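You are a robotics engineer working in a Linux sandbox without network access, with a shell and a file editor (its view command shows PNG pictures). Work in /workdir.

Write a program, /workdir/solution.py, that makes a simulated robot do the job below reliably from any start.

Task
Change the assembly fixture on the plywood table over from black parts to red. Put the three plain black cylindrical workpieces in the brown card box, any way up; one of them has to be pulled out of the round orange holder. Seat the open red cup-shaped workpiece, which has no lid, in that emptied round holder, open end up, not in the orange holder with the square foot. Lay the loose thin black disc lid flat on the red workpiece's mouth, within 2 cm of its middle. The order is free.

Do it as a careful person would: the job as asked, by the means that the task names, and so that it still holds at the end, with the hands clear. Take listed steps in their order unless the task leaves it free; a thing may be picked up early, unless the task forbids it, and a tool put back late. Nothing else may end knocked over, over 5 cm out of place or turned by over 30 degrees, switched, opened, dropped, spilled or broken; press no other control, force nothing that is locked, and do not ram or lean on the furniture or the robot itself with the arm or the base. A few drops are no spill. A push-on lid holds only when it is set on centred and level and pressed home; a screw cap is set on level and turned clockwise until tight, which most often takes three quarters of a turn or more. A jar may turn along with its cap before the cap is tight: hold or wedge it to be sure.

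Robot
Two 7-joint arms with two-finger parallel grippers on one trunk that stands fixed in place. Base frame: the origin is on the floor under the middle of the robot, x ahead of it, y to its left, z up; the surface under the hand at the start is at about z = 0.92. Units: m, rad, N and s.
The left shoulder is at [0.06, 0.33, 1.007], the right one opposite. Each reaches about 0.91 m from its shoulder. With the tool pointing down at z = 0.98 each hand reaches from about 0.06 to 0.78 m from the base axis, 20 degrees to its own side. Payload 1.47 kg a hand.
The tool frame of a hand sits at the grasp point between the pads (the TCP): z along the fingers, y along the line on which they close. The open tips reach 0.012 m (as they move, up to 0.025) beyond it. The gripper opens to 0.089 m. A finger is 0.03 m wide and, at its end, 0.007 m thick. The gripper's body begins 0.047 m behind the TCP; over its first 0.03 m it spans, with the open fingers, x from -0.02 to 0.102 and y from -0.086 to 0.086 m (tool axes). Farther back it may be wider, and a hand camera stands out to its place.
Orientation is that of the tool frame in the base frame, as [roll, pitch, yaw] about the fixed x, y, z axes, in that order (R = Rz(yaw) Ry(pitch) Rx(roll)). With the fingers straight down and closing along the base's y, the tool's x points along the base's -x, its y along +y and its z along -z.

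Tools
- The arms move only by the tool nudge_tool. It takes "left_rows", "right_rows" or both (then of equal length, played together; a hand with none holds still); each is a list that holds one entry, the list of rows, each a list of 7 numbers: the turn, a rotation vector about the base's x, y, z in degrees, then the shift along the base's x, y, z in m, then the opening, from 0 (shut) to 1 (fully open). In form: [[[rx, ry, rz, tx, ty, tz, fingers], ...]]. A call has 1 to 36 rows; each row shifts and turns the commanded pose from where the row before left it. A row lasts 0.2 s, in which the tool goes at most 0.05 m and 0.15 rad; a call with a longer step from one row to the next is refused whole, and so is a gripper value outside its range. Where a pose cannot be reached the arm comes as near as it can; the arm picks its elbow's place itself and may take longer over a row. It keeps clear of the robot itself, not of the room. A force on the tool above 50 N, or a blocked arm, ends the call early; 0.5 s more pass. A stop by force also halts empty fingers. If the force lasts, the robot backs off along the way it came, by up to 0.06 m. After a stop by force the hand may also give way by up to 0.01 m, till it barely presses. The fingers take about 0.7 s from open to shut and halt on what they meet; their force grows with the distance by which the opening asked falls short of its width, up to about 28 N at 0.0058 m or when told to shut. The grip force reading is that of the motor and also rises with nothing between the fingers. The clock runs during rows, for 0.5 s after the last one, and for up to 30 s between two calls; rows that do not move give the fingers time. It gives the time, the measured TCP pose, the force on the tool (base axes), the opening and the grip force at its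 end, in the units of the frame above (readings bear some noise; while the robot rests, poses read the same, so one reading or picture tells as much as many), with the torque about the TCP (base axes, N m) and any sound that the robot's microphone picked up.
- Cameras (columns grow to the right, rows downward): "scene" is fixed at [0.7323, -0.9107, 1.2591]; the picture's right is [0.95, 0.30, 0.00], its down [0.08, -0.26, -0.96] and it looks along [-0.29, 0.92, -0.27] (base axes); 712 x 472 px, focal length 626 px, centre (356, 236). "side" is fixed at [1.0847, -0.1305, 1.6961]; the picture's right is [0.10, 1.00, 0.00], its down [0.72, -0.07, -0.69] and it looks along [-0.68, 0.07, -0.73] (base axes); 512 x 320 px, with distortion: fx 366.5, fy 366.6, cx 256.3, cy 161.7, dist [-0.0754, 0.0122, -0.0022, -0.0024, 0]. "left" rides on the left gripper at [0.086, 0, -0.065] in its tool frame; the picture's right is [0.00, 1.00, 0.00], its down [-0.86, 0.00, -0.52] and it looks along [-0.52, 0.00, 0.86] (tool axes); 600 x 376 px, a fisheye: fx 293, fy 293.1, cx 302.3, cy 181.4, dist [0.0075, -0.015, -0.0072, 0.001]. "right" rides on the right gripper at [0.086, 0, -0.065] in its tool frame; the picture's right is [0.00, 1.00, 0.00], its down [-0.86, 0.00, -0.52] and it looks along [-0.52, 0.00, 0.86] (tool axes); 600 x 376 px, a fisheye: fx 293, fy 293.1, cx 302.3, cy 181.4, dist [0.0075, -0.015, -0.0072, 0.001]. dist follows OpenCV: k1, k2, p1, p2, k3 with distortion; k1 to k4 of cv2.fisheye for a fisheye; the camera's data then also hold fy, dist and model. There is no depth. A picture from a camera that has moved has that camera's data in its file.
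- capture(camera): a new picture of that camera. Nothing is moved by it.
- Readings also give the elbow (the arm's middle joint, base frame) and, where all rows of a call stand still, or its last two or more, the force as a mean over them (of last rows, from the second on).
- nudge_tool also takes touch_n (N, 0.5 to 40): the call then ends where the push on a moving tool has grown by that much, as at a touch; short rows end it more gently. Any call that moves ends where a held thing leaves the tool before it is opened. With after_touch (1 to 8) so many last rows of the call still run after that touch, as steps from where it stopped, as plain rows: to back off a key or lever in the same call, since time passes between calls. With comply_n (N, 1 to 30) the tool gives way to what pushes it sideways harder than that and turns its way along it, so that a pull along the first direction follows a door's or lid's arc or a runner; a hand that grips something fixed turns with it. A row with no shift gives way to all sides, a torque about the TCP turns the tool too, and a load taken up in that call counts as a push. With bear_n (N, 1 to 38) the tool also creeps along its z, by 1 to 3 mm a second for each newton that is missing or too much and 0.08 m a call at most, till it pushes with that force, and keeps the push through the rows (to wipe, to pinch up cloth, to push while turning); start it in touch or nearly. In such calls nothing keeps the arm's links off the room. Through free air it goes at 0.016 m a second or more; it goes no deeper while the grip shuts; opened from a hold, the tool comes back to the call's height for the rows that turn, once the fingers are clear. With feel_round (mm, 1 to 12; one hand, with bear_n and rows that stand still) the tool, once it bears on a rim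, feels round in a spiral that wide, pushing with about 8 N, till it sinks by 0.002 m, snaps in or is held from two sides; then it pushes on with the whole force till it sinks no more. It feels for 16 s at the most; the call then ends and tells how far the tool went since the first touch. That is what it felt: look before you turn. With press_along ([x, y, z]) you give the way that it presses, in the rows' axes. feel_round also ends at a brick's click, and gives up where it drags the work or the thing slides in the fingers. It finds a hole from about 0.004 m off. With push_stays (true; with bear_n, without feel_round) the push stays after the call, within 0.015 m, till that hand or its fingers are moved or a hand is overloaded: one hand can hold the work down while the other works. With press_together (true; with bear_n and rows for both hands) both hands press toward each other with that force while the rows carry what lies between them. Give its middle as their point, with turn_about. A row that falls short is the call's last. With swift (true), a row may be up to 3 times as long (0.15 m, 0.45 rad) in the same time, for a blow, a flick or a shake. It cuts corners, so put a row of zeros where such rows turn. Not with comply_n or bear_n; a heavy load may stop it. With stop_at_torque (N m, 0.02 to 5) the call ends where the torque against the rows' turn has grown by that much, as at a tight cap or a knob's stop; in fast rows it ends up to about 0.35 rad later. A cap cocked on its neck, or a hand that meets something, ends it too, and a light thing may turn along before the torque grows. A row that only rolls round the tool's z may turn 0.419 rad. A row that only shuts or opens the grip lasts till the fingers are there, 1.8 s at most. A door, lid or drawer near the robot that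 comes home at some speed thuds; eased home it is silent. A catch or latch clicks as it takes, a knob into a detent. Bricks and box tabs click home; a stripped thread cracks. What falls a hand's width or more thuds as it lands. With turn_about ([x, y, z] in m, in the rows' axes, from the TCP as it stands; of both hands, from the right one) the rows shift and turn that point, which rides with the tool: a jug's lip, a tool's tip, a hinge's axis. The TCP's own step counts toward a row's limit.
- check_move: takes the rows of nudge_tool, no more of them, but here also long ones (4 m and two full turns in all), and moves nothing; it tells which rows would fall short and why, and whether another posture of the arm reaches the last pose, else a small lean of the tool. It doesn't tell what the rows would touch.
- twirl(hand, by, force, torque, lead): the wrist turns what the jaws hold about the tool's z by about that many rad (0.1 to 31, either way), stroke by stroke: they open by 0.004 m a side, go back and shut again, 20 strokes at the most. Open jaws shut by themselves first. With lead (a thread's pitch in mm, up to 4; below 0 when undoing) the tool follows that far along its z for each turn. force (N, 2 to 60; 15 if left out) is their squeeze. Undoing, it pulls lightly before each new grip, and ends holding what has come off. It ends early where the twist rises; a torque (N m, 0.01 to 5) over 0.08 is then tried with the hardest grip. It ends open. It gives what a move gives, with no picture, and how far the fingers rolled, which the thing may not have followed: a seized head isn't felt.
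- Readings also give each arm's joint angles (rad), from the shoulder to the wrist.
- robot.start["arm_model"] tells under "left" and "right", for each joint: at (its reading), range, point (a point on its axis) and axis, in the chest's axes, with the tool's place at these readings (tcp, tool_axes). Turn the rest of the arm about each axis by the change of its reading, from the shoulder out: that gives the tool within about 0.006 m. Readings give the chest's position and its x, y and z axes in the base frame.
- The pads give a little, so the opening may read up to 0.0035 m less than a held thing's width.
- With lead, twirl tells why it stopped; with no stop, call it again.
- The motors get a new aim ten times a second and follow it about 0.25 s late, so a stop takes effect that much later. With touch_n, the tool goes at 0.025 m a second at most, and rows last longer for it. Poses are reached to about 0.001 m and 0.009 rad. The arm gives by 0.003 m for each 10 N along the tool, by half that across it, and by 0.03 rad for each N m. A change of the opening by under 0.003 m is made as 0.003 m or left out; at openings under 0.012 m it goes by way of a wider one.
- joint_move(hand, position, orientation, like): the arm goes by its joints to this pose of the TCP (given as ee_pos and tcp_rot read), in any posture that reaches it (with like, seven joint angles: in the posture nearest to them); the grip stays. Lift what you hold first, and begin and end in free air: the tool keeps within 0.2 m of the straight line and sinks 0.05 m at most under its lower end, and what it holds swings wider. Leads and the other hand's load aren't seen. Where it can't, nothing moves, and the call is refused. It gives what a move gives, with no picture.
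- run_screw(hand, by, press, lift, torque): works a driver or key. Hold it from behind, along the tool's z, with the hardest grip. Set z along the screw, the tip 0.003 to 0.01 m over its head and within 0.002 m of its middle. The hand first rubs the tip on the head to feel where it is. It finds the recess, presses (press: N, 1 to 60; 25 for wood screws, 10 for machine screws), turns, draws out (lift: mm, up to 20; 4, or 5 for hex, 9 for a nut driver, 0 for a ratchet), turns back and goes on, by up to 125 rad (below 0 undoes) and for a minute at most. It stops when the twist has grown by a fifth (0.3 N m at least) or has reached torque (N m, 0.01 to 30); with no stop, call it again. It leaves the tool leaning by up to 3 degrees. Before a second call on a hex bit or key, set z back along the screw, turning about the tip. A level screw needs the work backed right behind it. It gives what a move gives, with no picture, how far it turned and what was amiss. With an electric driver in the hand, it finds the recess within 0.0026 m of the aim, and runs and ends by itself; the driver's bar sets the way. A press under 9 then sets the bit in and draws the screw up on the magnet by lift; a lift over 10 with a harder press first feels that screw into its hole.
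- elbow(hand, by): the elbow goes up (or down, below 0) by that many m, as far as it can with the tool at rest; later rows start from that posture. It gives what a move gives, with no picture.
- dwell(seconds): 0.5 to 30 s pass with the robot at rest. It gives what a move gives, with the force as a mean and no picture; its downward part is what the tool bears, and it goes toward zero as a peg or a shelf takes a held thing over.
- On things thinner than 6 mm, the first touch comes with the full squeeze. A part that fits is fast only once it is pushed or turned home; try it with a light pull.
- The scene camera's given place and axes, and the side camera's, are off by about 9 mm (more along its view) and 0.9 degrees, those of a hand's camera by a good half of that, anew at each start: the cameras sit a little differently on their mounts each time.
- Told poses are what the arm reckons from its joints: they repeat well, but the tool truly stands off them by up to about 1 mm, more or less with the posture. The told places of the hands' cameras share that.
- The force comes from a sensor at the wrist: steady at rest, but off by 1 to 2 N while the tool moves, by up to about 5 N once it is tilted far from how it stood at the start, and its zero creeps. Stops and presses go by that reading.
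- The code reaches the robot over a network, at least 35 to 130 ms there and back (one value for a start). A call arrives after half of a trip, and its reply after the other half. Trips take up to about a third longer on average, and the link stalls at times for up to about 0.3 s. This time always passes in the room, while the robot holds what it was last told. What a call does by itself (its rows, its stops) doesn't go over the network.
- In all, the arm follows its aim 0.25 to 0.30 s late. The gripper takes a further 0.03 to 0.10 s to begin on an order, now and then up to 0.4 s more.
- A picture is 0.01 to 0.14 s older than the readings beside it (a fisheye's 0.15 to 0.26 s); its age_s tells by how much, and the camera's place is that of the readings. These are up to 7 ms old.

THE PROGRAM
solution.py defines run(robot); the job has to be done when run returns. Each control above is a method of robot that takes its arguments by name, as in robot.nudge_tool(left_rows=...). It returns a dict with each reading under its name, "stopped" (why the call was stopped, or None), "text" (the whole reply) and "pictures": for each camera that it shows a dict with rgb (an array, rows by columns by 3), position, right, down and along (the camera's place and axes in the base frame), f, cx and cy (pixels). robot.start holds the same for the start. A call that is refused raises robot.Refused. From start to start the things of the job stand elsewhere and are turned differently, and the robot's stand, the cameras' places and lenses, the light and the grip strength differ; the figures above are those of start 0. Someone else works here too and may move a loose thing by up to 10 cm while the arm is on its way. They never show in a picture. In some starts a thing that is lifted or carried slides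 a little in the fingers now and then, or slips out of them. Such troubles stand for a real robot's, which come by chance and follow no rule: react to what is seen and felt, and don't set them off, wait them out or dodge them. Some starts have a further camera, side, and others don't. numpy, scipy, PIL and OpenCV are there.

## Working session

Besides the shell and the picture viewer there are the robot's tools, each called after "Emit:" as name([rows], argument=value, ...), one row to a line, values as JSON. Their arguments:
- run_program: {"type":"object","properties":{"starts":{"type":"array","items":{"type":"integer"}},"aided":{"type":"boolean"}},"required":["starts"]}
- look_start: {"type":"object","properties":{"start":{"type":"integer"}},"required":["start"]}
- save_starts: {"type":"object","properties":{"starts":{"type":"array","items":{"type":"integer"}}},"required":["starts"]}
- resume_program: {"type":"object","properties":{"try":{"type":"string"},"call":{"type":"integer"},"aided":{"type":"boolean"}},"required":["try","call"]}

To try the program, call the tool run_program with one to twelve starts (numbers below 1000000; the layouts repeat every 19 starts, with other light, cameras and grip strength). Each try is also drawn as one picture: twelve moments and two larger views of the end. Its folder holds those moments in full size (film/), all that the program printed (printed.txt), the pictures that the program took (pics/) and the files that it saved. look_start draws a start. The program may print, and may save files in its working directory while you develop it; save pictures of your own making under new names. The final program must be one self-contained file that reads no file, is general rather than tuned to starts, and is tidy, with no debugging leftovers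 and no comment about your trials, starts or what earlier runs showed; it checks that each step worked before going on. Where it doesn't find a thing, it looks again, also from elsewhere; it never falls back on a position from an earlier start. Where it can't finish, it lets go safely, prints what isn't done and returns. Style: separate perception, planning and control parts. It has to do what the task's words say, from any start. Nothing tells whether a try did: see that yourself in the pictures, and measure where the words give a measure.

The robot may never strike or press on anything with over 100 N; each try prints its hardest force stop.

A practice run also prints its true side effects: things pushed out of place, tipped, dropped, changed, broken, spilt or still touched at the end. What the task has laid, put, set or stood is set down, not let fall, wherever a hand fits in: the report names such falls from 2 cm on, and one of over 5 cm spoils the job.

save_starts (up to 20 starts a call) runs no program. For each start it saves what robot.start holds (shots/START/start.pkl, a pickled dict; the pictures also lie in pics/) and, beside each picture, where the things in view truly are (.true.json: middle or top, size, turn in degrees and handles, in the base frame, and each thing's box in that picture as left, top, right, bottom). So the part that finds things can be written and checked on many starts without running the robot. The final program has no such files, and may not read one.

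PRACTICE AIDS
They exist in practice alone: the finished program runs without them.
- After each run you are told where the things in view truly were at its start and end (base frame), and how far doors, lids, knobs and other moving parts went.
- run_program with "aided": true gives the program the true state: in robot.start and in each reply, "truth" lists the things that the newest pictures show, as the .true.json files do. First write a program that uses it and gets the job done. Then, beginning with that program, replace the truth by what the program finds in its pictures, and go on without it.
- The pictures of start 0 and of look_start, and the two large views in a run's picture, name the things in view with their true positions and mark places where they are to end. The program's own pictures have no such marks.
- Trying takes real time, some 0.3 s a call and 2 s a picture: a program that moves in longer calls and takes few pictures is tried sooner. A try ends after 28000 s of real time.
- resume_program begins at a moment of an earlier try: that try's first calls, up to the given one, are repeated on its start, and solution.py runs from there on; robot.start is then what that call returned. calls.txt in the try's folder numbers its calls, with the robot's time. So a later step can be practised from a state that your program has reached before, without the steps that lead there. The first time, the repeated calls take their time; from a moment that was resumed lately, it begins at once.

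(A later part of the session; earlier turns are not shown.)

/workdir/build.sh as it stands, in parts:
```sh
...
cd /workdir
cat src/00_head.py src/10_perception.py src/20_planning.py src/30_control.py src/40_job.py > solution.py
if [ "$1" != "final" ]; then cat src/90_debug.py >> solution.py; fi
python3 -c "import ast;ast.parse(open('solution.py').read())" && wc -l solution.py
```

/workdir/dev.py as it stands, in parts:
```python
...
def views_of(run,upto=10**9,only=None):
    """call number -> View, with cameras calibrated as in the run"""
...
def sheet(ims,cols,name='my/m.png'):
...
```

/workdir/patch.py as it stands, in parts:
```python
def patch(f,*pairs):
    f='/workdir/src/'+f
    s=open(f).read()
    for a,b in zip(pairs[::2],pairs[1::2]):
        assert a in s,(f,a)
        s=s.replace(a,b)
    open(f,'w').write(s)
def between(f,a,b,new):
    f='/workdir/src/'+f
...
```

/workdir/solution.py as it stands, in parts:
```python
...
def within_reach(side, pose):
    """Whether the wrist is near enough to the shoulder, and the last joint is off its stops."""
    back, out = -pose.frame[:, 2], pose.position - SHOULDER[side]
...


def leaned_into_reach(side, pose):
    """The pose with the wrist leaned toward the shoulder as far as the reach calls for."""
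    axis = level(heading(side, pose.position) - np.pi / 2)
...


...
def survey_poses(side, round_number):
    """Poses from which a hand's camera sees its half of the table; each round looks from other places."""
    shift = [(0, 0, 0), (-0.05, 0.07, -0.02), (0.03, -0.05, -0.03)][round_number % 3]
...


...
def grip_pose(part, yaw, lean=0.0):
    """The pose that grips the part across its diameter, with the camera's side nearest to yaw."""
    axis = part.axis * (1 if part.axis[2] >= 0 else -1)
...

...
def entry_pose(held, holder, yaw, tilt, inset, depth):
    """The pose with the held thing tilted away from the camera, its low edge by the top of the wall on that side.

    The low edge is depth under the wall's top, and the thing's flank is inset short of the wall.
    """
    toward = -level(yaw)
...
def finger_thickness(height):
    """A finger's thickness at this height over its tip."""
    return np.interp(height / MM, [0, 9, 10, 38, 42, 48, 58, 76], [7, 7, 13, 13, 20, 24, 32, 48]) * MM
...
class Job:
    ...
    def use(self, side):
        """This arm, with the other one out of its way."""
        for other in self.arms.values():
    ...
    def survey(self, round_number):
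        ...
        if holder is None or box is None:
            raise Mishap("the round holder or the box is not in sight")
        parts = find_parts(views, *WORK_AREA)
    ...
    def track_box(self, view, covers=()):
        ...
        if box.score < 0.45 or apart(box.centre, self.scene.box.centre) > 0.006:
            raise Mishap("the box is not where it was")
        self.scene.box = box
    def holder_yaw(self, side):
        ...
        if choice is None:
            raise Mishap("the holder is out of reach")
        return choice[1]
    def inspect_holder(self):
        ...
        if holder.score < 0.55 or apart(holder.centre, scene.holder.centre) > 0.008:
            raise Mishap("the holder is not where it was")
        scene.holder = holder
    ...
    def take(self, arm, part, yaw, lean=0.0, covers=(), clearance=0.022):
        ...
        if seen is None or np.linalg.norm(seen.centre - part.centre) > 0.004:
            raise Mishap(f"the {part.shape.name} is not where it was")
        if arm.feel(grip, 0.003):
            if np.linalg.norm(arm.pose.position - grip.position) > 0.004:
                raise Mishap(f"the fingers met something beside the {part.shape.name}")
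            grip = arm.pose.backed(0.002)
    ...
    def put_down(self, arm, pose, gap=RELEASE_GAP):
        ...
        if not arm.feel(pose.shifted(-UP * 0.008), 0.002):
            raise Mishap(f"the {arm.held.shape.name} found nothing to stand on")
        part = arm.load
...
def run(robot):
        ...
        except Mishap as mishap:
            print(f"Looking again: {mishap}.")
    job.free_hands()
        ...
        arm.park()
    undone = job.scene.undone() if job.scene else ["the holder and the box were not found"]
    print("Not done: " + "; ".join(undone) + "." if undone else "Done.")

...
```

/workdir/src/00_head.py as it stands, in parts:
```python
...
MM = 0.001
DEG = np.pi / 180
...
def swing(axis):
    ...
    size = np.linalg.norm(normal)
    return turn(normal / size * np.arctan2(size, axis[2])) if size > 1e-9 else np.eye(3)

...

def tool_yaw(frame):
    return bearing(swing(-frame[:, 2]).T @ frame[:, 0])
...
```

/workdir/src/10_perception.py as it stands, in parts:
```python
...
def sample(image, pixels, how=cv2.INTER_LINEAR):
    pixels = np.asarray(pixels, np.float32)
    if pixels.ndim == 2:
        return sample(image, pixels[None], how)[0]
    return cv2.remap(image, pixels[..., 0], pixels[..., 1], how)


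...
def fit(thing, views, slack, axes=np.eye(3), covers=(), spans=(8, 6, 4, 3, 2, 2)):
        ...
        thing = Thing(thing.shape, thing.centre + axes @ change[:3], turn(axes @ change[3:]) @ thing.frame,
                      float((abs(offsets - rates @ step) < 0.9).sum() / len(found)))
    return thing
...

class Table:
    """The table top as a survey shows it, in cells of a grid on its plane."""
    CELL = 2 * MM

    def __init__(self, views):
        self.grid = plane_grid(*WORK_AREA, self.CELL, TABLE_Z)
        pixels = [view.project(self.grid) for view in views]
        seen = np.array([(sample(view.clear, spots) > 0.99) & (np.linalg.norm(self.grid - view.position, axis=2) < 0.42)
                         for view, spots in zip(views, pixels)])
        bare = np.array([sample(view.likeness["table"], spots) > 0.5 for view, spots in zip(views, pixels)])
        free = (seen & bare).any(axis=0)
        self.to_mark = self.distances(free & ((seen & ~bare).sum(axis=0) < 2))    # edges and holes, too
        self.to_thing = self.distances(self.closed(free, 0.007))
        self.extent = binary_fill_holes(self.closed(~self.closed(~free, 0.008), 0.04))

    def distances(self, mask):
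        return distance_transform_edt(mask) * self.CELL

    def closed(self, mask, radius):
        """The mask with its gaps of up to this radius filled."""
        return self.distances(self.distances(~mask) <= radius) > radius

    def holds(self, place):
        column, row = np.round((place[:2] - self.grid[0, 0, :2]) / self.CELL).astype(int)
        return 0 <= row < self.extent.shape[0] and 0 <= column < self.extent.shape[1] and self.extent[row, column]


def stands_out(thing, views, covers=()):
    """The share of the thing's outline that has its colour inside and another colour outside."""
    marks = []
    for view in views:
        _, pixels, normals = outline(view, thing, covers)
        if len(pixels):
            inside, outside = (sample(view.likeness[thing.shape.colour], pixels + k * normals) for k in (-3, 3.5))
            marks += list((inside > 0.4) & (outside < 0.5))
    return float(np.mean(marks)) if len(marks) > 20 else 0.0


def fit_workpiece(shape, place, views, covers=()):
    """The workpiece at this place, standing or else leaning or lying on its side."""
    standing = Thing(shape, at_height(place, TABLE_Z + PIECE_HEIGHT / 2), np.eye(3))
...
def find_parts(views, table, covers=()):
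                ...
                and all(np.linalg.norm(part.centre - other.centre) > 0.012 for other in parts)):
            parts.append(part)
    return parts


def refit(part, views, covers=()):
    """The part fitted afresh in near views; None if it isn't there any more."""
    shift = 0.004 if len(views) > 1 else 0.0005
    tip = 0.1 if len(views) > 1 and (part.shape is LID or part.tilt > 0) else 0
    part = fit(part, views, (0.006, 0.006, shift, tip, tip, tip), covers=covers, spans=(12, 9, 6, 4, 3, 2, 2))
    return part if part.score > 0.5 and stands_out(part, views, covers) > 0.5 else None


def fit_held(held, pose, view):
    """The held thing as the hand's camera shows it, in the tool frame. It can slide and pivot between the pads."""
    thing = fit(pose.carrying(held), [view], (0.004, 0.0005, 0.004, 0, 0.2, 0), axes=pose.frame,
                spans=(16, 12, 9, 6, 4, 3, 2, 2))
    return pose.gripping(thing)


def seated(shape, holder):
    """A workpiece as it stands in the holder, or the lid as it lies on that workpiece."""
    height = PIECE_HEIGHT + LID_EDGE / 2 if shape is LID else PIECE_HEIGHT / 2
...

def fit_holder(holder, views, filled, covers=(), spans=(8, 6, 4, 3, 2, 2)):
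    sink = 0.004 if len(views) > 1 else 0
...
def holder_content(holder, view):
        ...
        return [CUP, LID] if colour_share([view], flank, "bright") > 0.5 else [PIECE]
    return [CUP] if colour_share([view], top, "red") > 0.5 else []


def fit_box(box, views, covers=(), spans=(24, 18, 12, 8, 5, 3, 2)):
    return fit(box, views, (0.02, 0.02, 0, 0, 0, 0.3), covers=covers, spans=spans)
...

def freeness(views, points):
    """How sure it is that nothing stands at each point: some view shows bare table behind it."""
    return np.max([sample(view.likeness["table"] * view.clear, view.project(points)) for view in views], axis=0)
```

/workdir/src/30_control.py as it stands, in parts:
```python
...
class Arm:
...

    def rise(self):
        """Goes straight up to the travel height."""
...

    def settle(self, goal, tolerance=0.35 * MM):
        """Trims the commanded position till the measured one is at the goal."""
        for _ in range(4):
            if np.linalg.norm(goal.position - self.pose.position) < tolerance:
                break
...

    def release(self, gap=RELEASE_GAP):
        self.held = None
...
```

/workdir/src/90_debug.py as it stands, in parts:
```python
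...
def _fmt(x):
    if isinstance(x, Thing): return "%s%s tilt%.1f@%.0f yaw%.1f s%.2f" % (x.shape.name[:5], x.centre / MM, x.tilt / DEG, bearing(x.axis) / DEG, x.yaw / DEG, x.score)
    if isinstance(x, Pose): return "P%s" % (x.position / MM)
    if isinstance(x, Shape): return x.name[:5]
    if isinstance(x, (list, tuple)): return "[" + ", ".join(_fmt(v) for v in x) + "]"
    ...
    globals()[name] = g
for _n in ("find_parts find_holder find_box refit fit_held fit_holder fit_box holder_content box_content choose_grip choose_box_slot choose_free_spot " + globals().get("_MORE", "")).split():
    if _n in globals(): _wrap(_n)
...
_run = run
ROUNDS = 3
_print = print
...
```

View /workdir/my/m.png

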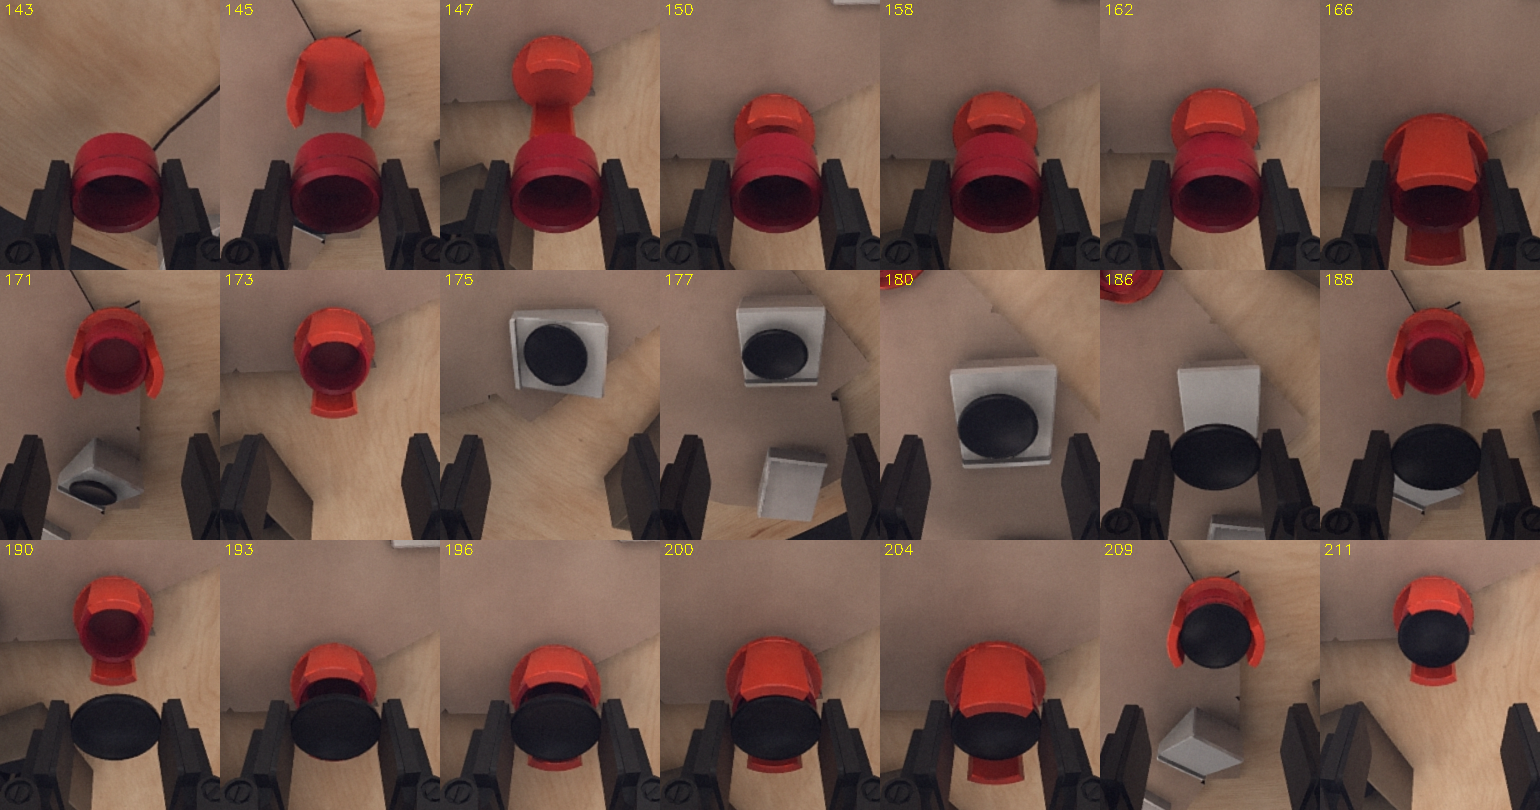

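View /workdir/my/m2.png

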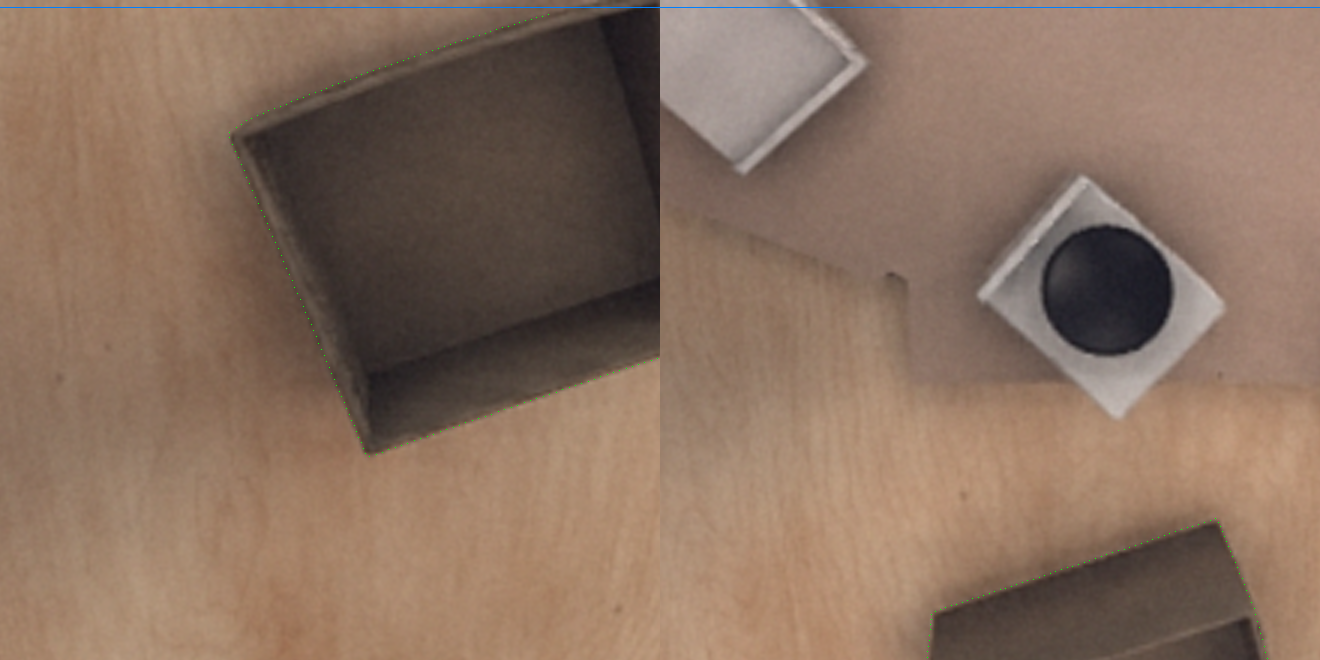

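```bash
cd /workdir && python3 - <<'EOF'
exec(open('patch.py').read())
between('10_perception.py','class Table:','def stands_out','''class Table:
    """The table top as a survey shows it, in cells of a grid: its extent, its bare parts, and what stands on it."""
    CELL = 2 * MM

    def __init__(self, views):
        self.grid = plane_grid(*WORK_AREA, self.CELL, TABLE_Z)
        seen, bare = self.backdrop(views, self.grid)
        free = (seen & bare).any(axis=0)
        self.extent = binary_fill_holes(self.closed(~self.closed(~free, 0.008), 0.04))
        self.to_mark = self.distances(free & ((seen & ~bare).sum(axis=0) < 2))
        covered = ~self.closed(free, 0.007)
        self.to_thing = self.distances(~covered)
        # Nothing stands as high as a point behind which some view shows bare table.
        self.heights = np.where(self.extent, 0.0, 2 * BOX_HALF[2])
        covered &= self.extent
        for height in np.arange(15, 136, 15) * MM:
            if covered.any():
                self.heights[covered] = height
                seen, bare = self.backdrop(views, self.grid[covered] + UP * height)
                covered[covered] = ~(seen & bare).any(axis=0)

    @staticmethod
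    def backdrop(views, points):
        """For each view and point: whether the view shows it, and whether it shows bare table there."""
        pixels = [view.project(points) for view in views]
        seen = [(sample(view.clear, spots) > 0.99) & (np.linalg.norm(points - view.position, axis=-1) < 0.42)
                for view, spots in zip(views, pixels)]
        bare = [sample(cv2.erode(view.likeness["table"], np.ones((3, 3))), spots) > 0.5
                for view, spots in zip(views, pixels)]
        return np.array(seen), np.array(bare)

    def distances(self, mask):
        return distance_transform_edt(mask) * self.CELL

    def closed(self, mask, radius):
        """The mask with its gaps of up to this radius filled."""
        return self.distances(self.distances(~mask) <= radius) > radius

    def cells(self, points):
        index = np.round((points[..., :2] - self.grid[0, 0, :2]) / self.CELL).astype(int)
        return index[..., 1].clip(0, self.grid.shape[0] - 1), index[..., 0].clip(0, self.grid.shape[1] - 1)

    def holds(self, place):
        return self.extent[self.cells(lathe([(15, 0)], count=9) + place)].any()

    def limit_height(self, thing, height=None):
        """Takes note that nothing stands higher than this where the thing is; by default, than its top."""
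        corners = np.vstack(thing.solids())
        reach = np.linalg.norm(corners[:, :2] - thing.centre[:2], axis=1).max() + 0.006
        under = np.linalg.norm(self.grid[..., :2] - thing.centre[:2], axis=2) < reach
        height = corners[:, 2].max() - TABLE_Z if height is None else height
        self.heights[under] = np.minimum(self.heights[under], height)

    def tops(self, points):
        """The z up to which things may stand at these points."""
        return TABLE_Z + self.heights[self.cells(points)]


''')
patch('10_perception.py','''    if pixels.ndim == 2:
        return sample(image, pixels[None], how)[0]
''','''    if pixels.ndim == 2:
        return np.concatenate([sample(image, pixels[None, first:first + 30000], how)[0]
                               for first in range(0, len(pixels), 30000)])
''',
'< 0.9).sum() / len(found)))','< 0.45 * span).sum() / len(found)))',
'spans=(24, 18, 12, 8, 5, 3, 2)','spans=(24, 18, 12, 8, 5, 3)',
'''    return parts


def refit''','''    return parts


def hollow(view, centre, axis):
    """Whether the end of a red workpiece that faces along this axis is open: darker inside than on its rim."""
    end = centre + axis * PIECE_HEIGHT / 2
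    rim, inside = (lathe([(radius, 0) for radius in radii]) @ swing(axis).T + end for radii in ((17.5,), (6, 9, 12)))
    return colour_share([view], inside, "bright") < 0.8 * colour_share([view], rim, "bright")


def with_mouth(part, views):
    """A red workpiece with its axis pointing out of its mouth; any other part as it is."""
    if part.shape is not CUP:
        return part
    view = max(views, key=lambda view: abs(unit(view.position - part.centre) @ part.axis))
    facing = part.axis * np.sign((view.position - part.centre) @ part.axis)
    return replace(part, frame=swing(facing if hollow(view, part.centre, facing) else -facing))


def refit''',
'''            parts.append(part)
''','''            parts.append(with_mouth(part, near))
''',
'''    return [CUP] if colour_share([view], top, "red") > 0.5 else []''','''    is_cup = colour_share([view], top, "red") > 0.5 and hollow(view, seated(CUP, holder).centre, UP)
    return [CUP] if is_cup else []''')
between('10_perception.py','\n\ndef freeness',None,'')
between('10_perception.py','def fit_held','def seated','''def fit_held(held, pose, view):
    """The held thing in the tool frame: as it was, unless the view shows that it has slid or pivoted."""
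    seen = pose.gripping(fit(pose.carrying(held), [view], (0.002, 0.0005, 0.004, 0, 0.05, 0), axes=pose.frame,
                             spans=(16, 12, 9, 6, 4, 3, 2, 2)))
    shifted = np.linalg.norm((seen.centre - held.centre)[::2]) > 2 * MM or seen.axis @ held.axis < np.cos(6 * DEG)
    return seen if shifted and seen.score > 0.6 else held


''')
patch('00_head.py','''    return turn(normal / size * np.arctan2(size, axis[2])) if size > 1e-9 else np.eye(3)''',
'''    return turn((normal / size if size > 1e-9 else np.array([1.0, 0.0, 0.0])) * np.arctan2(size, axis[2]))''',
'''def tool_yaw(frame):''','''def leaning_frame(yaw, lean):
    """Tool axes with the camera's side at this bearing and the wrist leaned away from that side."""
    return tool_frame(yaw) @ turn([0, lean, 0])


def tool_yaw(frame):''')
EOF
cat > src/20_planning.py <<'EOF'


# ---------------------------------------------------------------------------- planning

LOOK_Z = TABLE_Z + 0.14         # least height of the empty hand's TCP on its way across the table
CARRY_Z = TABLE_Z + 0.11        # the same with a part, which then clears the box and the holder
CAMERA_PLACE = np.array([0.086, 0, -0.065])
GRIP_GAP = 54 * MM              # opening on the way down round a part
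GRIP_DEPTH = 13 * MM            # how far the tips go down a standing workpiece
BOX_GAP = 44 * MM               # opening that lets go in the box
TIPPING_LEAN = -30 * DEG        # of a grip that can then turn the part by a right angle


@dataclass
class Grip:
    """A way to take a part, and what it is for: to use the part, to tip it over, or to shift it."""
    cost: float
    side: str
    yaw: float
    lean: float
    purpose: str


def outward(side):
    return 1 if side == "left" else -1


def heading(side, position):
    return bearing(position - SHOULDER[side])


def nearer_side(position):
    return min(SHOULDER, key=lambda side: apart(position, SHOULDER[side]))


def all_yaws(side, position):
    return heading(side, position) + np.arange(-135, 136, 7.5) * DEG


def within_reach(side, pose):
    """Whether the wrist is near enough to the shoulder, and the last joint is off its stops."""
    back, out = -pose.frame[:, 2], pose.position - SHOULDER[side]
    wrist = out + 0.247 * back - 0.076 * unit(out - back * (out @ back))
    twist = wrap(tool_yaw(pose.frame) - bearing(out))
    return 0.25 < np.linalg.norm(wrist) < 0.643 and abs(twist) < 155 * DEG


def leaned_into_reach(side, pose):
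    """The pose with the wrist leaned toward the shoulder as far as the reach calls for."""
    axis = level(heading(side, pose.position) - np.pi / 2)
    for angle in np.arange(0, 46, 3) * DEG:
        leaned = Pose(pose.position, turn(axis * angle) @ pose.frame)
        if within_reach(side, leaned):
            return leaned
    return pose


def park_pose(side):
    return Pose(np.array([0.47, 0.46 * outward(side), TABLE_Z + 0.23]), tool_frame(-90 * DEG * outward(side)))


def survey_poses(side, round_number):
    """Poses from which a hand's camera sees its half of the table; each round looks from other places."""
    shift = [(0, 0, 0), (-0.04, 0.05, 0), (0.03, 0.02, -0.02)][round_number % 3]
    looks = [(0.55, 0.36, 0.22, -90), (0.55, 0.17, 0.22, -90), (0.51, -0.02, 0.19, -90), (0.57, 0.24, 0.18, 0),
             (0.51, -0.02, 0.19, 90), (0.55, 0.17, 0.22, 90), (0.55, 0.36, 0.22, 90)]
    return [leaned_into_reach(side, Pose((np.array(look[:3]) + shift) * (1, outward(side), 1) + UP * TABLE_Z,
                                         tool_frame(look[3] * DEG * outward(side)))) for look in looks]


def view_pose(side, target, yaw, z=LOOK_Z, slant=24 * DEG, lean=0.0):
    """The pose at height z that puts the camera on the side yaw of the target, at this slant from above it."""
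    frame = leaning_frame(yaw, lean)
    camera = frame @ CAMERA_PLACE
    aside = np.tan(slant) * (z + camera[2] - target[2]) * level(yaw)
    return leaned_into_reach(side, Pose(at_height(target + aside - camera, z), frame))


def across(side, position, yaw, prefer=None):
    """The yaw at right angles to this one that is nearer to the preferred one, or else twists the wrist less."""
    ahead = heading(side, position)
    twist = 0.0 if prefer is None else np.clip(wrap(prefer - ahead), -50 * DEG, 50 * DEG)
    return min((yaw - np.pi / 2, yaw + np.pi / 2), key=lambda other: abs(wrap(other - ahead) - twist))


def carry_height(table, start, goal):
    """The height of the TCP at which a held part clears what stands along the straight way."""
    way = np.linspace(start, goal, 60)[:, None] + lathe([(radius, 0) for radius in range(0, 60, 4)])
    return max(CARRY_Z, table.tops(way).max() + 0.045)


def crowding(pose, table, others=()):
    """How badly the open hand at this pose is in the way of what stands on the table."""
    tip, half = tip_reach(GRIP_GAP), GRIP_GAP / 2
    sides = np.array([[-1], [1]])
    fingers = pose.to_base(cuboid(np.linspace(-0.018, 0.018, 7), (sides * (half + np.array([0, 0.008, 0.016]))).ravel(),
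                                  (tip, tip - 0.02)))
    body = pose.to_base(np.vstack([plane_grid(low, high, 0.006, z).reshape(-1, 3) for low, high, z in (
        ((-0.021, -0.078), (0.022, 0.079), tip - 0.055), ((-0.03, -0.096), (0.031, 0.097), -0.04),
        ((0.03, -0.045), (0.115, 0.046), -0.04), ((-0.06, -0.06), (0.061, 0.061), -0.1))]))
    cost = 0.3 * (table.tops(fingers) > fingers[:, 2]).sum() + np.sqrt((table.tops(body) > body[:, 2]).sum())
    for other in others:
        room = np.linalg.norm(fingers[:, :2] - other.centre[:2], axis=1).min() - RADIUS
        cost += max(0.0, 8 - room / MM)
    return cost


def pose_cost(side, pose, table, prefer, others=()):
    """Infinite out of reach; else the crowding, and a little for the turn from the preferred yaw."""
    if not (within_reach(side, pose) and within_reach(side, pose.backed(0.03))):
        return np.inf
    ahead = heading(side, pose.position)
    return crowding(pose, table, others) + 0.3 * abs(wrap(tool_yaw(pose.frame) - ahead) - wrap(prefer - ahead))


def is_lying(part):
    return part.tilt > 50 * DEG


def is_right_way_up(part):
    return part.shape is not CUP or part.axis[2] > np.cos(50 * DEG)


def grip_pose(part, yaw, lean=0.0):
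    """The pose that grips the part across its diameter, with the camera's side nearest to yaw."""
    axis = part.axis * (1 if part.axis[2] >= 0 else -1)
    closing = level(yaw - np.pi / 2)
    if part.tilt > 6 * DEG:
        slope = unit(np.cross(UP, axis))
        closing = slope * np.sign(slope @ closing)
    closing = unit(closing - axis * (closing @ axis))
    back = turn(closing * lean) @ (UP if is_lying(part) else axis)
    pad = 6 * MM    # from a fingertip to the spot that holds
    if is_lying(part):
        hold = part.centre + part.axis * (pad if lean else 0)
    elif part.shape is LID:
        hold = part.centre + axis * (pad - LID_EDGE / 2 - LID_BOSS / 2)
    else:
        hold = part.centre + axis * (pad + PIECE_HEIGHT / 2 - GRIP_DEPTH)
    return Pose(hold + back * (tip_reach(2 * RADIUS) - pad), np.c_[np.cross(back, closing), closing, -back])


def choose_grip(side, part, table, others, prefer):
    """The next grip on a part that this hand needs: its own if it can, else one that tips or shifts the part."""
    def best(purpose, sides, leans, ends=(0, np.pi)):
        grips = []
        for hand, lean in itertools.product(sides, leans):
            yaws = bearing(part.axis) + np.array(ends) if part.tilt > 6 * DEG else all_yaws(hand, part.centre)
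            wish = prefer if purpose == "use" else heading(hand, part.centre)
            grips += [Grip(pose_cost(hand, grip_pose(part, yaw, lean), table, wish, others) + 3 * abs(lean),
                           hand, yaw, lean, purpose) for yaw in yaws]
        return min(grips, key=lambda grip: grip.cost)

    if is_right_way_up(part):
        grip = best("use", [side], [0.0])
    else:
        grip = best("tip", SHOULDER, [TIPPING_LEAN], (0,) if is_lying(part) else (0, np.pi))
        grip.cost = grip.cost if grip.cost < 4 else np.inf
    if grip.cost == np.inf:
        grip = best("shift", SHOULDER, [0.0] if part.shape is LID else np.array([0, -12, 12, -24, 24]) * DEG)
    return grip if grip.cost < np.inf else None


def resting_lean(held):
    """The least lean of the tool at which the held thing stands or lies level."""
    return (np.arctan2(held.axis[0], -held.axis[2]) + np.pi / 4) % (np.pi / 2) - np.pi / 4


def resting_pose(held, place, yaw, lean):
    """The pose that sets the held thing down on this place."""
    pose = Pose(np.zeros(3), leaning_frame(yaw, lean))
    thing = pose.carrying(held)
    return pose.shifted(place - at_height(thing.centre, np.vstack(thing.solids())[:, 2].min()))


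def choose_free_spot(table, sides, near, reach=0.63):
    """A bare, even place on the table within this distance of these shoulders, not far from near."""
    rating = 2 * np.minimum(table.to_mark, 0.035) + np.minimum(table.to_thing, 0.09)
    rating -= 0.03 * np.linalg.norm(table.grid[..., :2] - near[:2], axis=2)
    for side in sides:
        distance = np.linalg.norm(table.grid[..., :2] - SHOULDER[side][:2], axis=2)
        rating[(distance < 0.42) | (distance > reach)] = -1
    return table.grid[np.unravel_index(rating.argmax(), rating.shape)]


def choose_rest(side, pose, held, table, taker, tip_over):
    """The pose that sets the held thing on a free spot, from where the taker's hand or a tipping grip can go on."""
    lean = resting_lean(held) + (np.pi / 2 if tip_over else 0)
    thing = Pose(pose.position, leaning_frame(0, lean)).carrying(held)
    if is_right_way_up(thing):
        spot = choose_free_spot(table, {side, taker}, pose.position)
        prefer = tool_yaw(pose.frame)
    else:
        spot = choose_free_spot(table, {side}, pose.position, 0.53)
        prefer = heading(side, spot) - (bearing(thing.axis) if is_lying(thing) else 0)
    poses = [resting_pose(held, spot, yaw, lean) for yaw in all_yaws(side, spot)]
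    return min(poses, key=lambda rest: pose_cost(side, rest, table, prefer))


def choose_holder_yaw(side, holder, table):
    """The better of the two tool yaws at which the fingers close through the gaps between the holder's walls."""
    costs = {yaw: pose_cost(side, grip_pose(seated(PIECE, holder), yaw), table, heading(side, holder.centre))
             for yaw in (holder.yaw - np.pi / 2, holder.yaw + np.pi / 2)}
    return min(costs, key=costs.get) if min(costs.values()) < np.inf else None


def entry_pose(held, holder, yaw, tilt, inset, depth):
    """The pose with the held thing tilted away from the camera, its low edge by the top of the wall on that side.

    The low edge is depth under the wall's top, and the thing's flank is inset short of the wall.
    """
    toward = -level(yaw)
    axis = np.cos(tilt) * UP + np.sin(tilt) * toward
    spoke = np.cos(tilt) * toward - np.sin(tilt) * UP
    height = LID_EDGE if held.shape is LID else PIECE_HEIGHT
    overhang = min(max(depth, 0) * np.tan(tilt), height * np.sin(tilt))
    edge = holder.centre + UP * (HOLDER_TOP - depth) + toward * (HOLDER_BORE - inset - overhang)
    frame = leaning_frame(yaw, resting_lean(held) + tilt)
    return Pose(edge - RADIUS * spoke + height / 2 * axis - frame @ held.centre, frame)


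def finger_thickness(height):
    """A finger's thickness at this height over its tip."""
    return np.interp(height / MM, [0, 9, 10, 38, 42, 48, 58, 76], [7, 7, 13, 13, 20, 24, 32, 48]) * MM


def choose_box_slot(box, content, count):
    """A spot and a closing direction, in the box's axes, for the next of count workpieces that are to go in."""
    inner = BOX_HALF[:2] - BOX_WALL
    spots = plane_grid(-inner + RADIUS + MM, inner - RADIUS, 2 * MM, 0).reshape(-1, 3)[:, :2]
    spots, closing = np.vstack([spots, spots]), np.repeat(np.eye(2), len(spots), axis=0)
    span = BOX_GAP / 2 + finger_thickness(2 * BOX_HALF[2] - BOX_WALL - PIECE_HEIGHT + GRIP_DEPTH)
    room = (inner - abs(spots) - np.where(closing > 0, span, RADIUS)).min(axis=1)
    spots, closing, room = (values[room > MM] for values in (spots, closing, room))
    hand = np.where(closing > 0, BOX_GAP / 2 + finger_thickness(GRIP_DEPTH), FINGER_HALF_WIDTH)

    def room_beside(other):
        to_hand = np.linalg.norm(np.maximum(abs(spots - other) - hand, 0), axis=1) - RADIUS
        return np.minimum(np.linalg.norm(spots - other, axis=1) - 2 * RADIUS, to_hand)

    def best(room, count):
        """The least room in the best run of so many placings, and its first placing."""
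        if count <= 1:
            return room.max(), room.argmax()
        return max((min(room[k], best(np.minimum(room, between[k]), count - 1)[0]) + 0.01 * room[k], k)
                   for k in np.flatnonzero(room >= min(2 * MM, room.max())))

    between = [room_beside(spot) for spot in spots]
    for piece in content:
        room = np.minimum(room, room_beside(((piece.centre - box.centre) @ box.frame)[:2]))
    k = best(room, count)[1]
    return np.r_[spots[k], BOX_WALL - BOX_HALF[2]], bearing(closing[k])
EOF
python3 - <<'EOF'
exec(open('/workdir/patch.py').read())
between('30_control.py','    def rise(self)','    def settle(','''    def rise(self, z):
        """Goes straight up to this height, if it is lower."""
        if self.aim.position[2] < z - 3 * MM:
            self.move(leaned_into_reach(self.side, self.aim.raised_to(z)), 0.025)

    def travel(self, goal, z=LOOK_Z):
        """Goes up to this height and across, to the goal or to a place over it."""
        self.rise(z)
        self.move(leaned_into_reach(self.side, goal.raised_to(z)))

    def lower(self, goal, step=0.005):
        """Goes slowly to a goal among the things on the table, where nothing should be in the way."""
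        if self.feel(goal, step):
            raise Mishap(f"the {self.side} hand met something on its way")

''')
between('30_control.py','    def release(self',None,'''    def release(self, gap):
        """Opens this far and draws the fingers back."""
        self.held = None
        self.set_gap(gap)
        self.move(self.aim.backed(0.03), 0.01)

    def look(self):
        picture = self.robot.capture(camera=self.side)["pictures"][self.side]
        return View(picture, self.camera, [self.pose.to_base(solid) for solid in finger_solids(self.gap)])

    def look_from(self, pose):
        self.travel(pose)
        return self.look()

    def check_grip(self):
        """Looks how the held thing sits in the fingers, and gives the view."""
        view = self.look()
        self.held = fit_held(self.held, self.pose, view)
        return view

    def park(self):
        if np.linalg.norm(self.aim.position - park_pose(self.side).position) > 0.01:
            self.rise(LOOK_Z)
            self.opening = FULL_GAP
            self.move(park_pose(self.side))
''')
patch('30_control.py','''    def settle(self, goal, tolerance=0.35 * MM):
        """Trims the commanded position till the measured one is at the goal."""
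        for _ in range(4):
            if np.linalg.norm(goal.position - self.pose.position) < tolerance:''','''    def settle(self, goal):
        """Trims the commanded position till the measured one is at the goal."""
        for _ in range(3):
            if np.linalg.norm(goal.position - self.pose.position) < 0.8 * MM:''')
EOF
cat > src/40_job.py <<'EOF'


# ---------------------------------------------------------------------------- the job

BLACK_COUNT = 3
ROUNDS = 12


@dataclass
class Scene:
    """What is known of the things on the table."""
    table: Table
    holder: Thing
    box: Thing
    loose: list                                     # parts that are neither in the holder nor in the box
    in_holder: list = field(default_factory=list)   # shapes, from the bottom up
    in_box: list = field(default_factory=list)

    def loose_part(self, shape):
        return best_of([part for part in self.loose if part.shape is shape])

    def undone(self):
        steps = [(len(self.in_box) >= BLACK_COUNT, "the three black workpieces do not all show in the box"),
                 (CUP in self.in_holder, "the red workpiece is not seated in the round holder"),
                 (LID in self.in_holder, "the lid does not lie flat on the red workpiece")]
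        return [words for done, words in steps if not done]


class Job:
    def __init__(self, robot):
        self.arms = {side: Arm(robot, side) for side in SHOULDER}
        self.scene = None

    def use(self, side):
        """This arm, with the other one out of its way."""
        for other in self.arms.values():
            if other.side != side:
                other.park()
        return self.arms[side]

    # ---- looking

    def survey(self, round_number):
        """Looks the whole table over with both hands' cameras, and then into the box and the holder."""
        views = []
        for side in self.arms:
            arm = self.use(side)
            arm.opening = FULL_GAP
            own = [arm.look_from(pose) for pose in survey_poses(side, round_number)]
            if not arm.camera.calibrated:
                calibrate(own)
            views += own
        if round_number < 2 and not all(arm.camera.calibrated for arm in self.arms.values()):
            raise Mishap("the views of the table do not line up")
        table = Table(views)
        holder, box = find_holder(views, table), find_box(views, table)
        if holder is None or box is None:
            raise Mishap("the round holder or the box is not in sight")
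        parts = [part for part in find_parts(views, table) if not in_box(box, part.centre)]
        for thing in [holder, box] + parts:
            table.limit_height(thing)
        scene = self.scene = Scene(table, holder, box, parts)
        self.inspect_box()
        self.inspect_holder()

    def inspect_box(self):
        """Looks straight down into the box."""
        scene = self.scene
        arm = self.use(nearer_side(scene.box.centre))
        ahead = heading(arm.side, scene.box.centre)
        view = arm.look_from(view_pose(arm.side, scene.box.centre, ahead, slant=0.0, lean=25 * DEG))
        self.track_box(view)
        scene.in_box = box_content(scene.box, view)

    def track_box(self, view, covers=()):
        box = fit_box(self.scene.box, [view], covers, spans=(10, 8, 5, 3))
        if box.score < 0.45 or apart(box.centre, self.scene.box.centre) > 0.008:
            raise Mishap("the box is not where it was")
        self.scene.box = box

    def inspect_holder(self):
        """Looks at the holder from the side that the hand works from, and through the gap between its walls."""
        scene = self.scene
        arm = self.use(nearer_side(scene.holder.centre))
        middle, yaw = seated(PIECE, scene.holder).centre, self.holder_yaw()
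        views = [arm.look_from(view_pose(arm.side, middle, side)) for side in (yaw, across(arm.side, middle, yaw))]
        scene.in_holder = holder_content(scene.holder, views[1])
        self.track_holder(views)
        scene.loose = [part for part in scene.loose if not scene.in_holder or apart(part.centre, middle) > 0.012]
        if LID in scene.in_holder:
            lid = refit(seated(LID, scene.holder), views)
            if lid is None or not lies_flat(lid, scene.holder):
                scene.in_holder.remove(LID)
                scene.loose += [lid] if lid else []

    def track_holder(self, views, covers=()):
        scene = self.scene
        holder = fit_holder(scene.holder, views, bool(scene.in_holder), covers)
        if holder.score < 0.5 or apart(holder.centre, scene.holder.centre) > 0.008:
            raise Mishap("the holder is not where it was")
        scene.holder = holder

    def holder_yaw(self):
        scene = self.scene
        yaw = choose_holder_yaw(nearer_side(scene.holder.centre), scene.holder, scene.table)
        if yaw is None:
            raise Mishap("the holder is out of reach")
        return yaw

    def measure(self, part, grip, covers):
        """The part as the hand that is to take it sees it from two sides."""
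        arm = self.use(grip.side)
        yaws = across(arm.side, part.centre, grip.yaw, tool_yaw(arm.aim.frame)), grip.yaw
        views = [arm.look_from(view_pose(arm.side, part.centre, yaw)) for yaw in yaws]
        seen = refit(part, views, covers)
        if seen is None:
            raise Mishap(f"the {part.shape.name} is not where it was")
        return with_mouth(seen, views)

    # ---- taking and putting

    def take(self, part, grip, covers, clearance=0.024):
        """Grips the part after a last look from close above it, and lifts it a little."""
        arm = self.use(grip.side)
        pose = grip_pose(part, grip.yaw, grip.lean)
        arm.opening = GRIP_GAP
        arm.travel(pose.backed(clearance))
        arm.lower(pose.backed(clearance))
        seen = refit(part, [arm.look()], covers)
        if seen is None or np.linalg.norm(seen.centre - part.centre) > 0.004:
            raise Mishap(f"the {part.shape.name} is not where it was")
        if arm.feel(pose, 0.004):
            if np.linalg.norm(arm.pose.position - pose.position) > 0.004:
                raise Mishap(f"the fingers met something beside the {part.shape.name}")
            pose = arm.pose.backed(1.5 * MM)
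        arm.settle(pose)
        arm.grip(part)
        arm.move(arm.aim.shifted(UP * clearance), 0.006)
        return arm

    def carry(self, arm, pose):
        """Carries the held thing to a place over this pose, no higher than the way calls for."""
        arm.travel(pose, carry_height(self.scene.table, arm.pose.position, pose.position))

    def set_down(self, arm, pose, gap, leeway):
        """Lowers the held thing till it touches, at this pose or up to leeway higher, and lets go."""
        if not arm.feel(pose.shifted(UP * 0.009), 0.005) and not arm.feel(pose.shifted(-UP * 0.012), 0.002):
            raise Mishap(f"the {arm.held.shape.name} found nothing to stand on")
        if arm.pose.position[2] > pose.position[2] + leeway:
            raise Mishap(f"the {arm.held.shape.name} met something on its way down")
        part = arm.load
        arm.release(gap)
        return part

    def put_aside(self, arm, taker, tip_over=False):
        """Sets the held thing on a free spot of the table."""
        scene = self.scene
        pose = choose_rest(arm.side, arm.pose, arm.held, scene.table, taker, tip_over)
        self.carry(arm, pose)
        part = self.set_down(arm, pose, GRIP_GAP, 0.02)
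        return part if is_lying(part) else replace(part, frame=swing(UP * np.sign(part.axis[2])))

    def fetch(self, side, part, prefer):
        """Gets a loose part into this hand, right way up; it is brought nearer and righted on the way if need be."""
        scene = self.scene
        scene.loose.remove(part)
        scene.table.limit_height(part, part.centre[2] - TABLE_Z - RADIUS)
        for _ in range(6):
            others = neighbours(part, scene.loose + [scene.holder])
            grip = choose_grip(side, part, scene.table, others, prefer)
            if grip:
                part = self.measure(part, grip, others)
                grip = choose_grip(side, part, scene.table, others, prefer)
            if grip is None:
                break
            arm = self.take(part, grip, others)
            arm.check_grip()
            if grip.purpose == "use":
                return arm
            part = self.put_aside(arm, side, tip_over=grip.purpose == "tip")
        raise Mishap(f"the hands cannot get at the {part.shape.name}")

    # ---- the steps

    def box_slot(self, prefer):
        """Where the next black workpiece is to stand in the box, and the tool's yaw there."""
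        scene = self.scene
        spot, closing = choose_box_slot(scene.box, scene.in_box, BLACK_COUNT - len(scene.in_box))
        return spot, across(nearer_side(scene.box.centre), scene.box.centre, scene.box.yaw + closing, prefer)

    def put_in_box(self, arm):
        scene = self.scene
        count = len(scene.in_box)
        spot, yaw = self.box_slot(tool_yaw(arm.aim.frame))

        def slot_pose():
            return resting_pose(arm.held, scene.box.centre + scene.box.frame @ spot, yaw, resting_lean(arm.held))

        self.carry(arm, slot_pose())
        self.track_box(arm.look(), [arm.load])
        arm.travel(slot_pose(), arm.aim.position[2])
        arm.settle(slot_pose().raised_to(arm.aim.position[2]))
        self.set_down(arm, slot_pose(), BOX_GAP, PIECE_HEIGHT + 4 * MM)
        self.inspect_box()
        if len(scene.in_box) <= count:
            raise Mishap("the black workpiece does not show in the box")

    def empty_holder(self):
        scene = self.scene
        grip = Grip(0.0, nearer_side(scene.holder.centre), self.holder_yaw(), 0.0, "use")
        arm = self.take(seated(PIECE, scene.holder), grip, [scene.holder], clearance=0.046)
        scene.in_holder = []
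        self.put_in_box(arm)

    def lead_in(self, arm, yaw, push):
        """Leads the held thing in between the holder's walls. False if it catches on them.

        It has half a millimetre of play there. So it goes in tilted, with its low edge well inside one wall,
        slides up to that wall, which lines the light holder up with it, and only then swings level.
        """
        def entry(tilt, inset, depth):
            return entry_pose(arm.held, self.scene.holder, yaw, tilt, inset, depth)

        tilt, inset, depth = 14 * DEG, 2 * push + MM, 4 * MM
        arm.lower(entry(tilt, inset, -8 * MM))
        arm.settle(entry(tilt, inset, -8 * MM))
        steps = [entry(tilt, inset, depth), entry(tilt, -push, depth), entry(tilt / 2, -push, depth),
                 entry(tilt / 4, -push, depth + MM), entry(0, 0.5 * MM, depth + 4 * MM)]
        if any(arm.feel(step, 0.0015) for step in steps):
            arm.move(arm.aim.shifted(UP * 0.02), 0.005)
            return False
        return True

    def put_in_holder(self, part):
        """Seats the red workpiece in the holder, or lays the lid on it."""
        scene, shape = self.scene, part.shape
        arm = self.fetch(nearer_side(scene.holder.centre), part, self.holder_yaw())
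        for push in (1.5 * MM, 2.5 * MM, 3.5 * MM):
            middle = seated(PIECE, scene.holder).centre
            self.carry(arm, view_pose(arm.side, middle, self.holder_yaw(), CARRY_Z, slant=15 * DEG))
            self.track_holder([arm.check_grip()], [arm.load])
            yaw = self.holder_yaw()
            self.carry(arm, entry_pose(arm.held, scene.holder, yaw, 14 * DEG, 2 * push + MM, 0))
            if self.lead_in(arm, yaw, push):
                break
        else:
            raise Mishap(f"the {shape.name} does not go in between the holder's walls")
        floor = scene.holder.centre + UP * (HOLDER_FLOOR + (PIECE_HEIGHT if shape is LID else 0))
        self.set_down(arm, resting_pose(arm.held, floor, yaw, resting_lean(arm.held)), GRIP_GAP, 6 * MM)
        self.inspect_holder()
        if shape not in scene.in_holder:
            raise Mishap(f"the {shape.name} is not in its place")

    def work(self):
        """Does every step that the things in sight allow."""
        scene = self.scene
        if scene.in_holder == [PIECE]:
            self.empty_holder()
        while len(scene.in_box) < BLACK_COUNT and scene.loose_part(PIECE):
            prefer = self.box_slot(None)[1]
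            self.put_in_box(self.fetch(nearer_side(scene.box.centre), scene.loose_part(PIECE), prefer))
        if not scene.in_holder and scene.loose_part(CUP):
            self.put_in_holder(scene.loose_part(CUP))
        if scene.in_holder == [CUP] and scene.loose_part(LID):
            self.put_in_holder(scene.loose_part(LID))
        self.inspect_box()

    def free_hands(self):
        """After a mishap: sets down what is held, and gets the fingers clear."""
        for arm in self.arms.values():
            if arm.held:
                self.put_aside(arm, arm.side)
            elif arm.opening == 0:
                arm.release(arm.gap + 6 * MM)
            arm.rise(LOOK_Z)


def run(robot):
    job = Job(robot)
    for side, arm in job.arms.items():
        arm.unfold(park_pose(side))
    for round_number in range(ROUNDS):
        try:
            job.free_hands()
            job.survey(round_number)
            job.work()
            if not job.scene.undone():
                break
        except Mishap as mishap:
            print(f"Looking again: {mishap}.")
    job.free_hands()
    for arm in job.arms.values():
        arm.park()
    undone = job.scene.undone() if job.scene else ["the holder and the box were not found"]
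    print("Not done: " + "; ".join(undone) + "." if undone else "Done.")
EOF
python3 - <<'EOF'
exec(open('/workdir/patch.py').read())
patch('10_perception.py','def fit_holder(','''def lies_flat(lid, holder):
    """Whether the lid lies level on the workpiece in the holder."""
    miss = lid.centre - seated(LID, holder).centre
    return lid.tilt < 7 * DEG and abs(miss[2]) < 5 * MM and np.hypot(*miss[:2]) < 0.01


def fit_holder(''')
patch('90_debug.py','''    if isinstance(x, Shape)''','''    if isinstance(x, Grip): return "Grip(%s %s yaw%.0f lean%.0f cost%.1f)" % (x.side, x.purpose, x.yaw / DEG, x.lean / DEG, x.cost)
    if isinstance(x, Shape)''','choose_free_spot "','choose_rest carry_height with_mouth fit "','ROUNDS = 3','ROUNDS = 5',
'''"%s%s tilt%.1f@%.0f yaw%.1f s%.2f" % (x.shape.name[:5], x.centre / MM, x.tilt / DEG,''','''"%s%s tilt%.1f@%.0f yaw%.1f s%.2f" % (x.shape.name[:5], x.centre / MM, np.arccos(np.clip(x.axis[2], -1, 1)) / DEG,''',
'refit fit_held fit_holder','refit fit_holder')
EOF
cd /workdir; ./build.sh; cat > t11.py <<'EOF'
from t10 import *
ims=[]
for a in sys.argv[1:]:
    run,k=a.split(':'); run=glob.glob('runs/'+run)[0]; ns=surveys(run)[int(k)]
    V=views_of(run,only=set(ns)); vs=[V[n] for n in ns]; t0=time.time()
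    T=Table(vs); t1=time.time()-t0; h=find_holder(vs,T); b=find_box(vs,T); P=find_parts(vs,T)
    raw=T.heights.copy()
    for t in [h,b]+P: T.limit_height(t)
    print(run,'%.1f'%t1,'box %.2f'%b.score,'holder yaw',choose_holder_yaw('right',h,T)/DEG)
    for p in P:
        if apart(p.centre,h.centre)<0.02: continue
        T.limit_height(p,p.centre[2]-TABLE_Z-RADIUS); t0=time.time()
        g=choose_grip('right',p,T,neighbours(p,P),1.5)
        print('  ',p.shape.name,p.axis,g.side,g.purpose,np.array([g.cost,g.yaw/DEG,g.lean/DEG]),'carry',[round(carry_height(T,p.centre,q.centre),3) for q in (h,b)],'%.1fs'%(time.time()-t0))
    for H in (raw,T.heights): ims.append(cv2.applyColorMap((H/0.135*255).clip(0,255).astype(np.uint8).T[::-1,::-1].copy(),cv2.COLORMAP_JET))
sheet(ims,2)
EOF
python3 t11.py 007_start2:0 007_start3:0 007_start1:0
```

```text
1479 solution.py
runs/007_start2 0.6 box 0.82 holder yaw 87.05023017535031
   red workpiece [0. 0. 1.] left shift [ 0.   -8.62  0.  ] carry [1.03, 1.03] 0.1s
   black workpiece [0. 0. 1.] right use [  0.15 115.38   0.  ] carry [1.03, 1.03] 0.0s
   lid [-0.24  0.21  0.95] right use [  3.07 317.92   0.  ] carry [1.03, 1.03] 0.0s
   black workpiece [0. 0. 1.] right use [  0.17 119.1    0.  ] carry [1.03, 1.03] 0.0s
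runs/007_start3 0.5 box 0.88 holder yaw 87.64105856078541
   red workpiece [0.01 0.01 1.  ] left shift [ 0.08 10.2   0.  ] carry [np.float64(1.1), np.float64(1.1)] 0.1s
   lid [-0.24  0.21  0.95] right use [  2.77 318.39   0.  ] carry [1.03, 1.03] 0.0s
   black workpiece [0. 0. 1.] right use [  0.15 115.44   0.  ] carry [1.03, 1.03] 0.0s
   black workpiece [0. 0. 1.] right use [  0.13 111.65   0.  ] carry [1.03, 1.03] 0.0s
runs/007_start1 0.5 box 0.81 holder yaw 87.07649678065673
   lid [-0.25  0.2   0.95] right use [  1.86 320.73   0.  ] carry [1.03, 1.03] 0.0s
   red workpiece [0. 0. 1.] left shift [  0.08 -16.08   0.  ] carry [1.03, 1.03] 0.1s
   black workpiece [0. 0. 1.] right use [  0.59 141.59   0.  ] carry [np.float64(1.1), np.float64(1.1)] 0.0s
   black workpiece [0. 0. 1.] right use [  0.19 122.71   0.  ] carry [1.03, np.float64(1.04)] 0.0s
```

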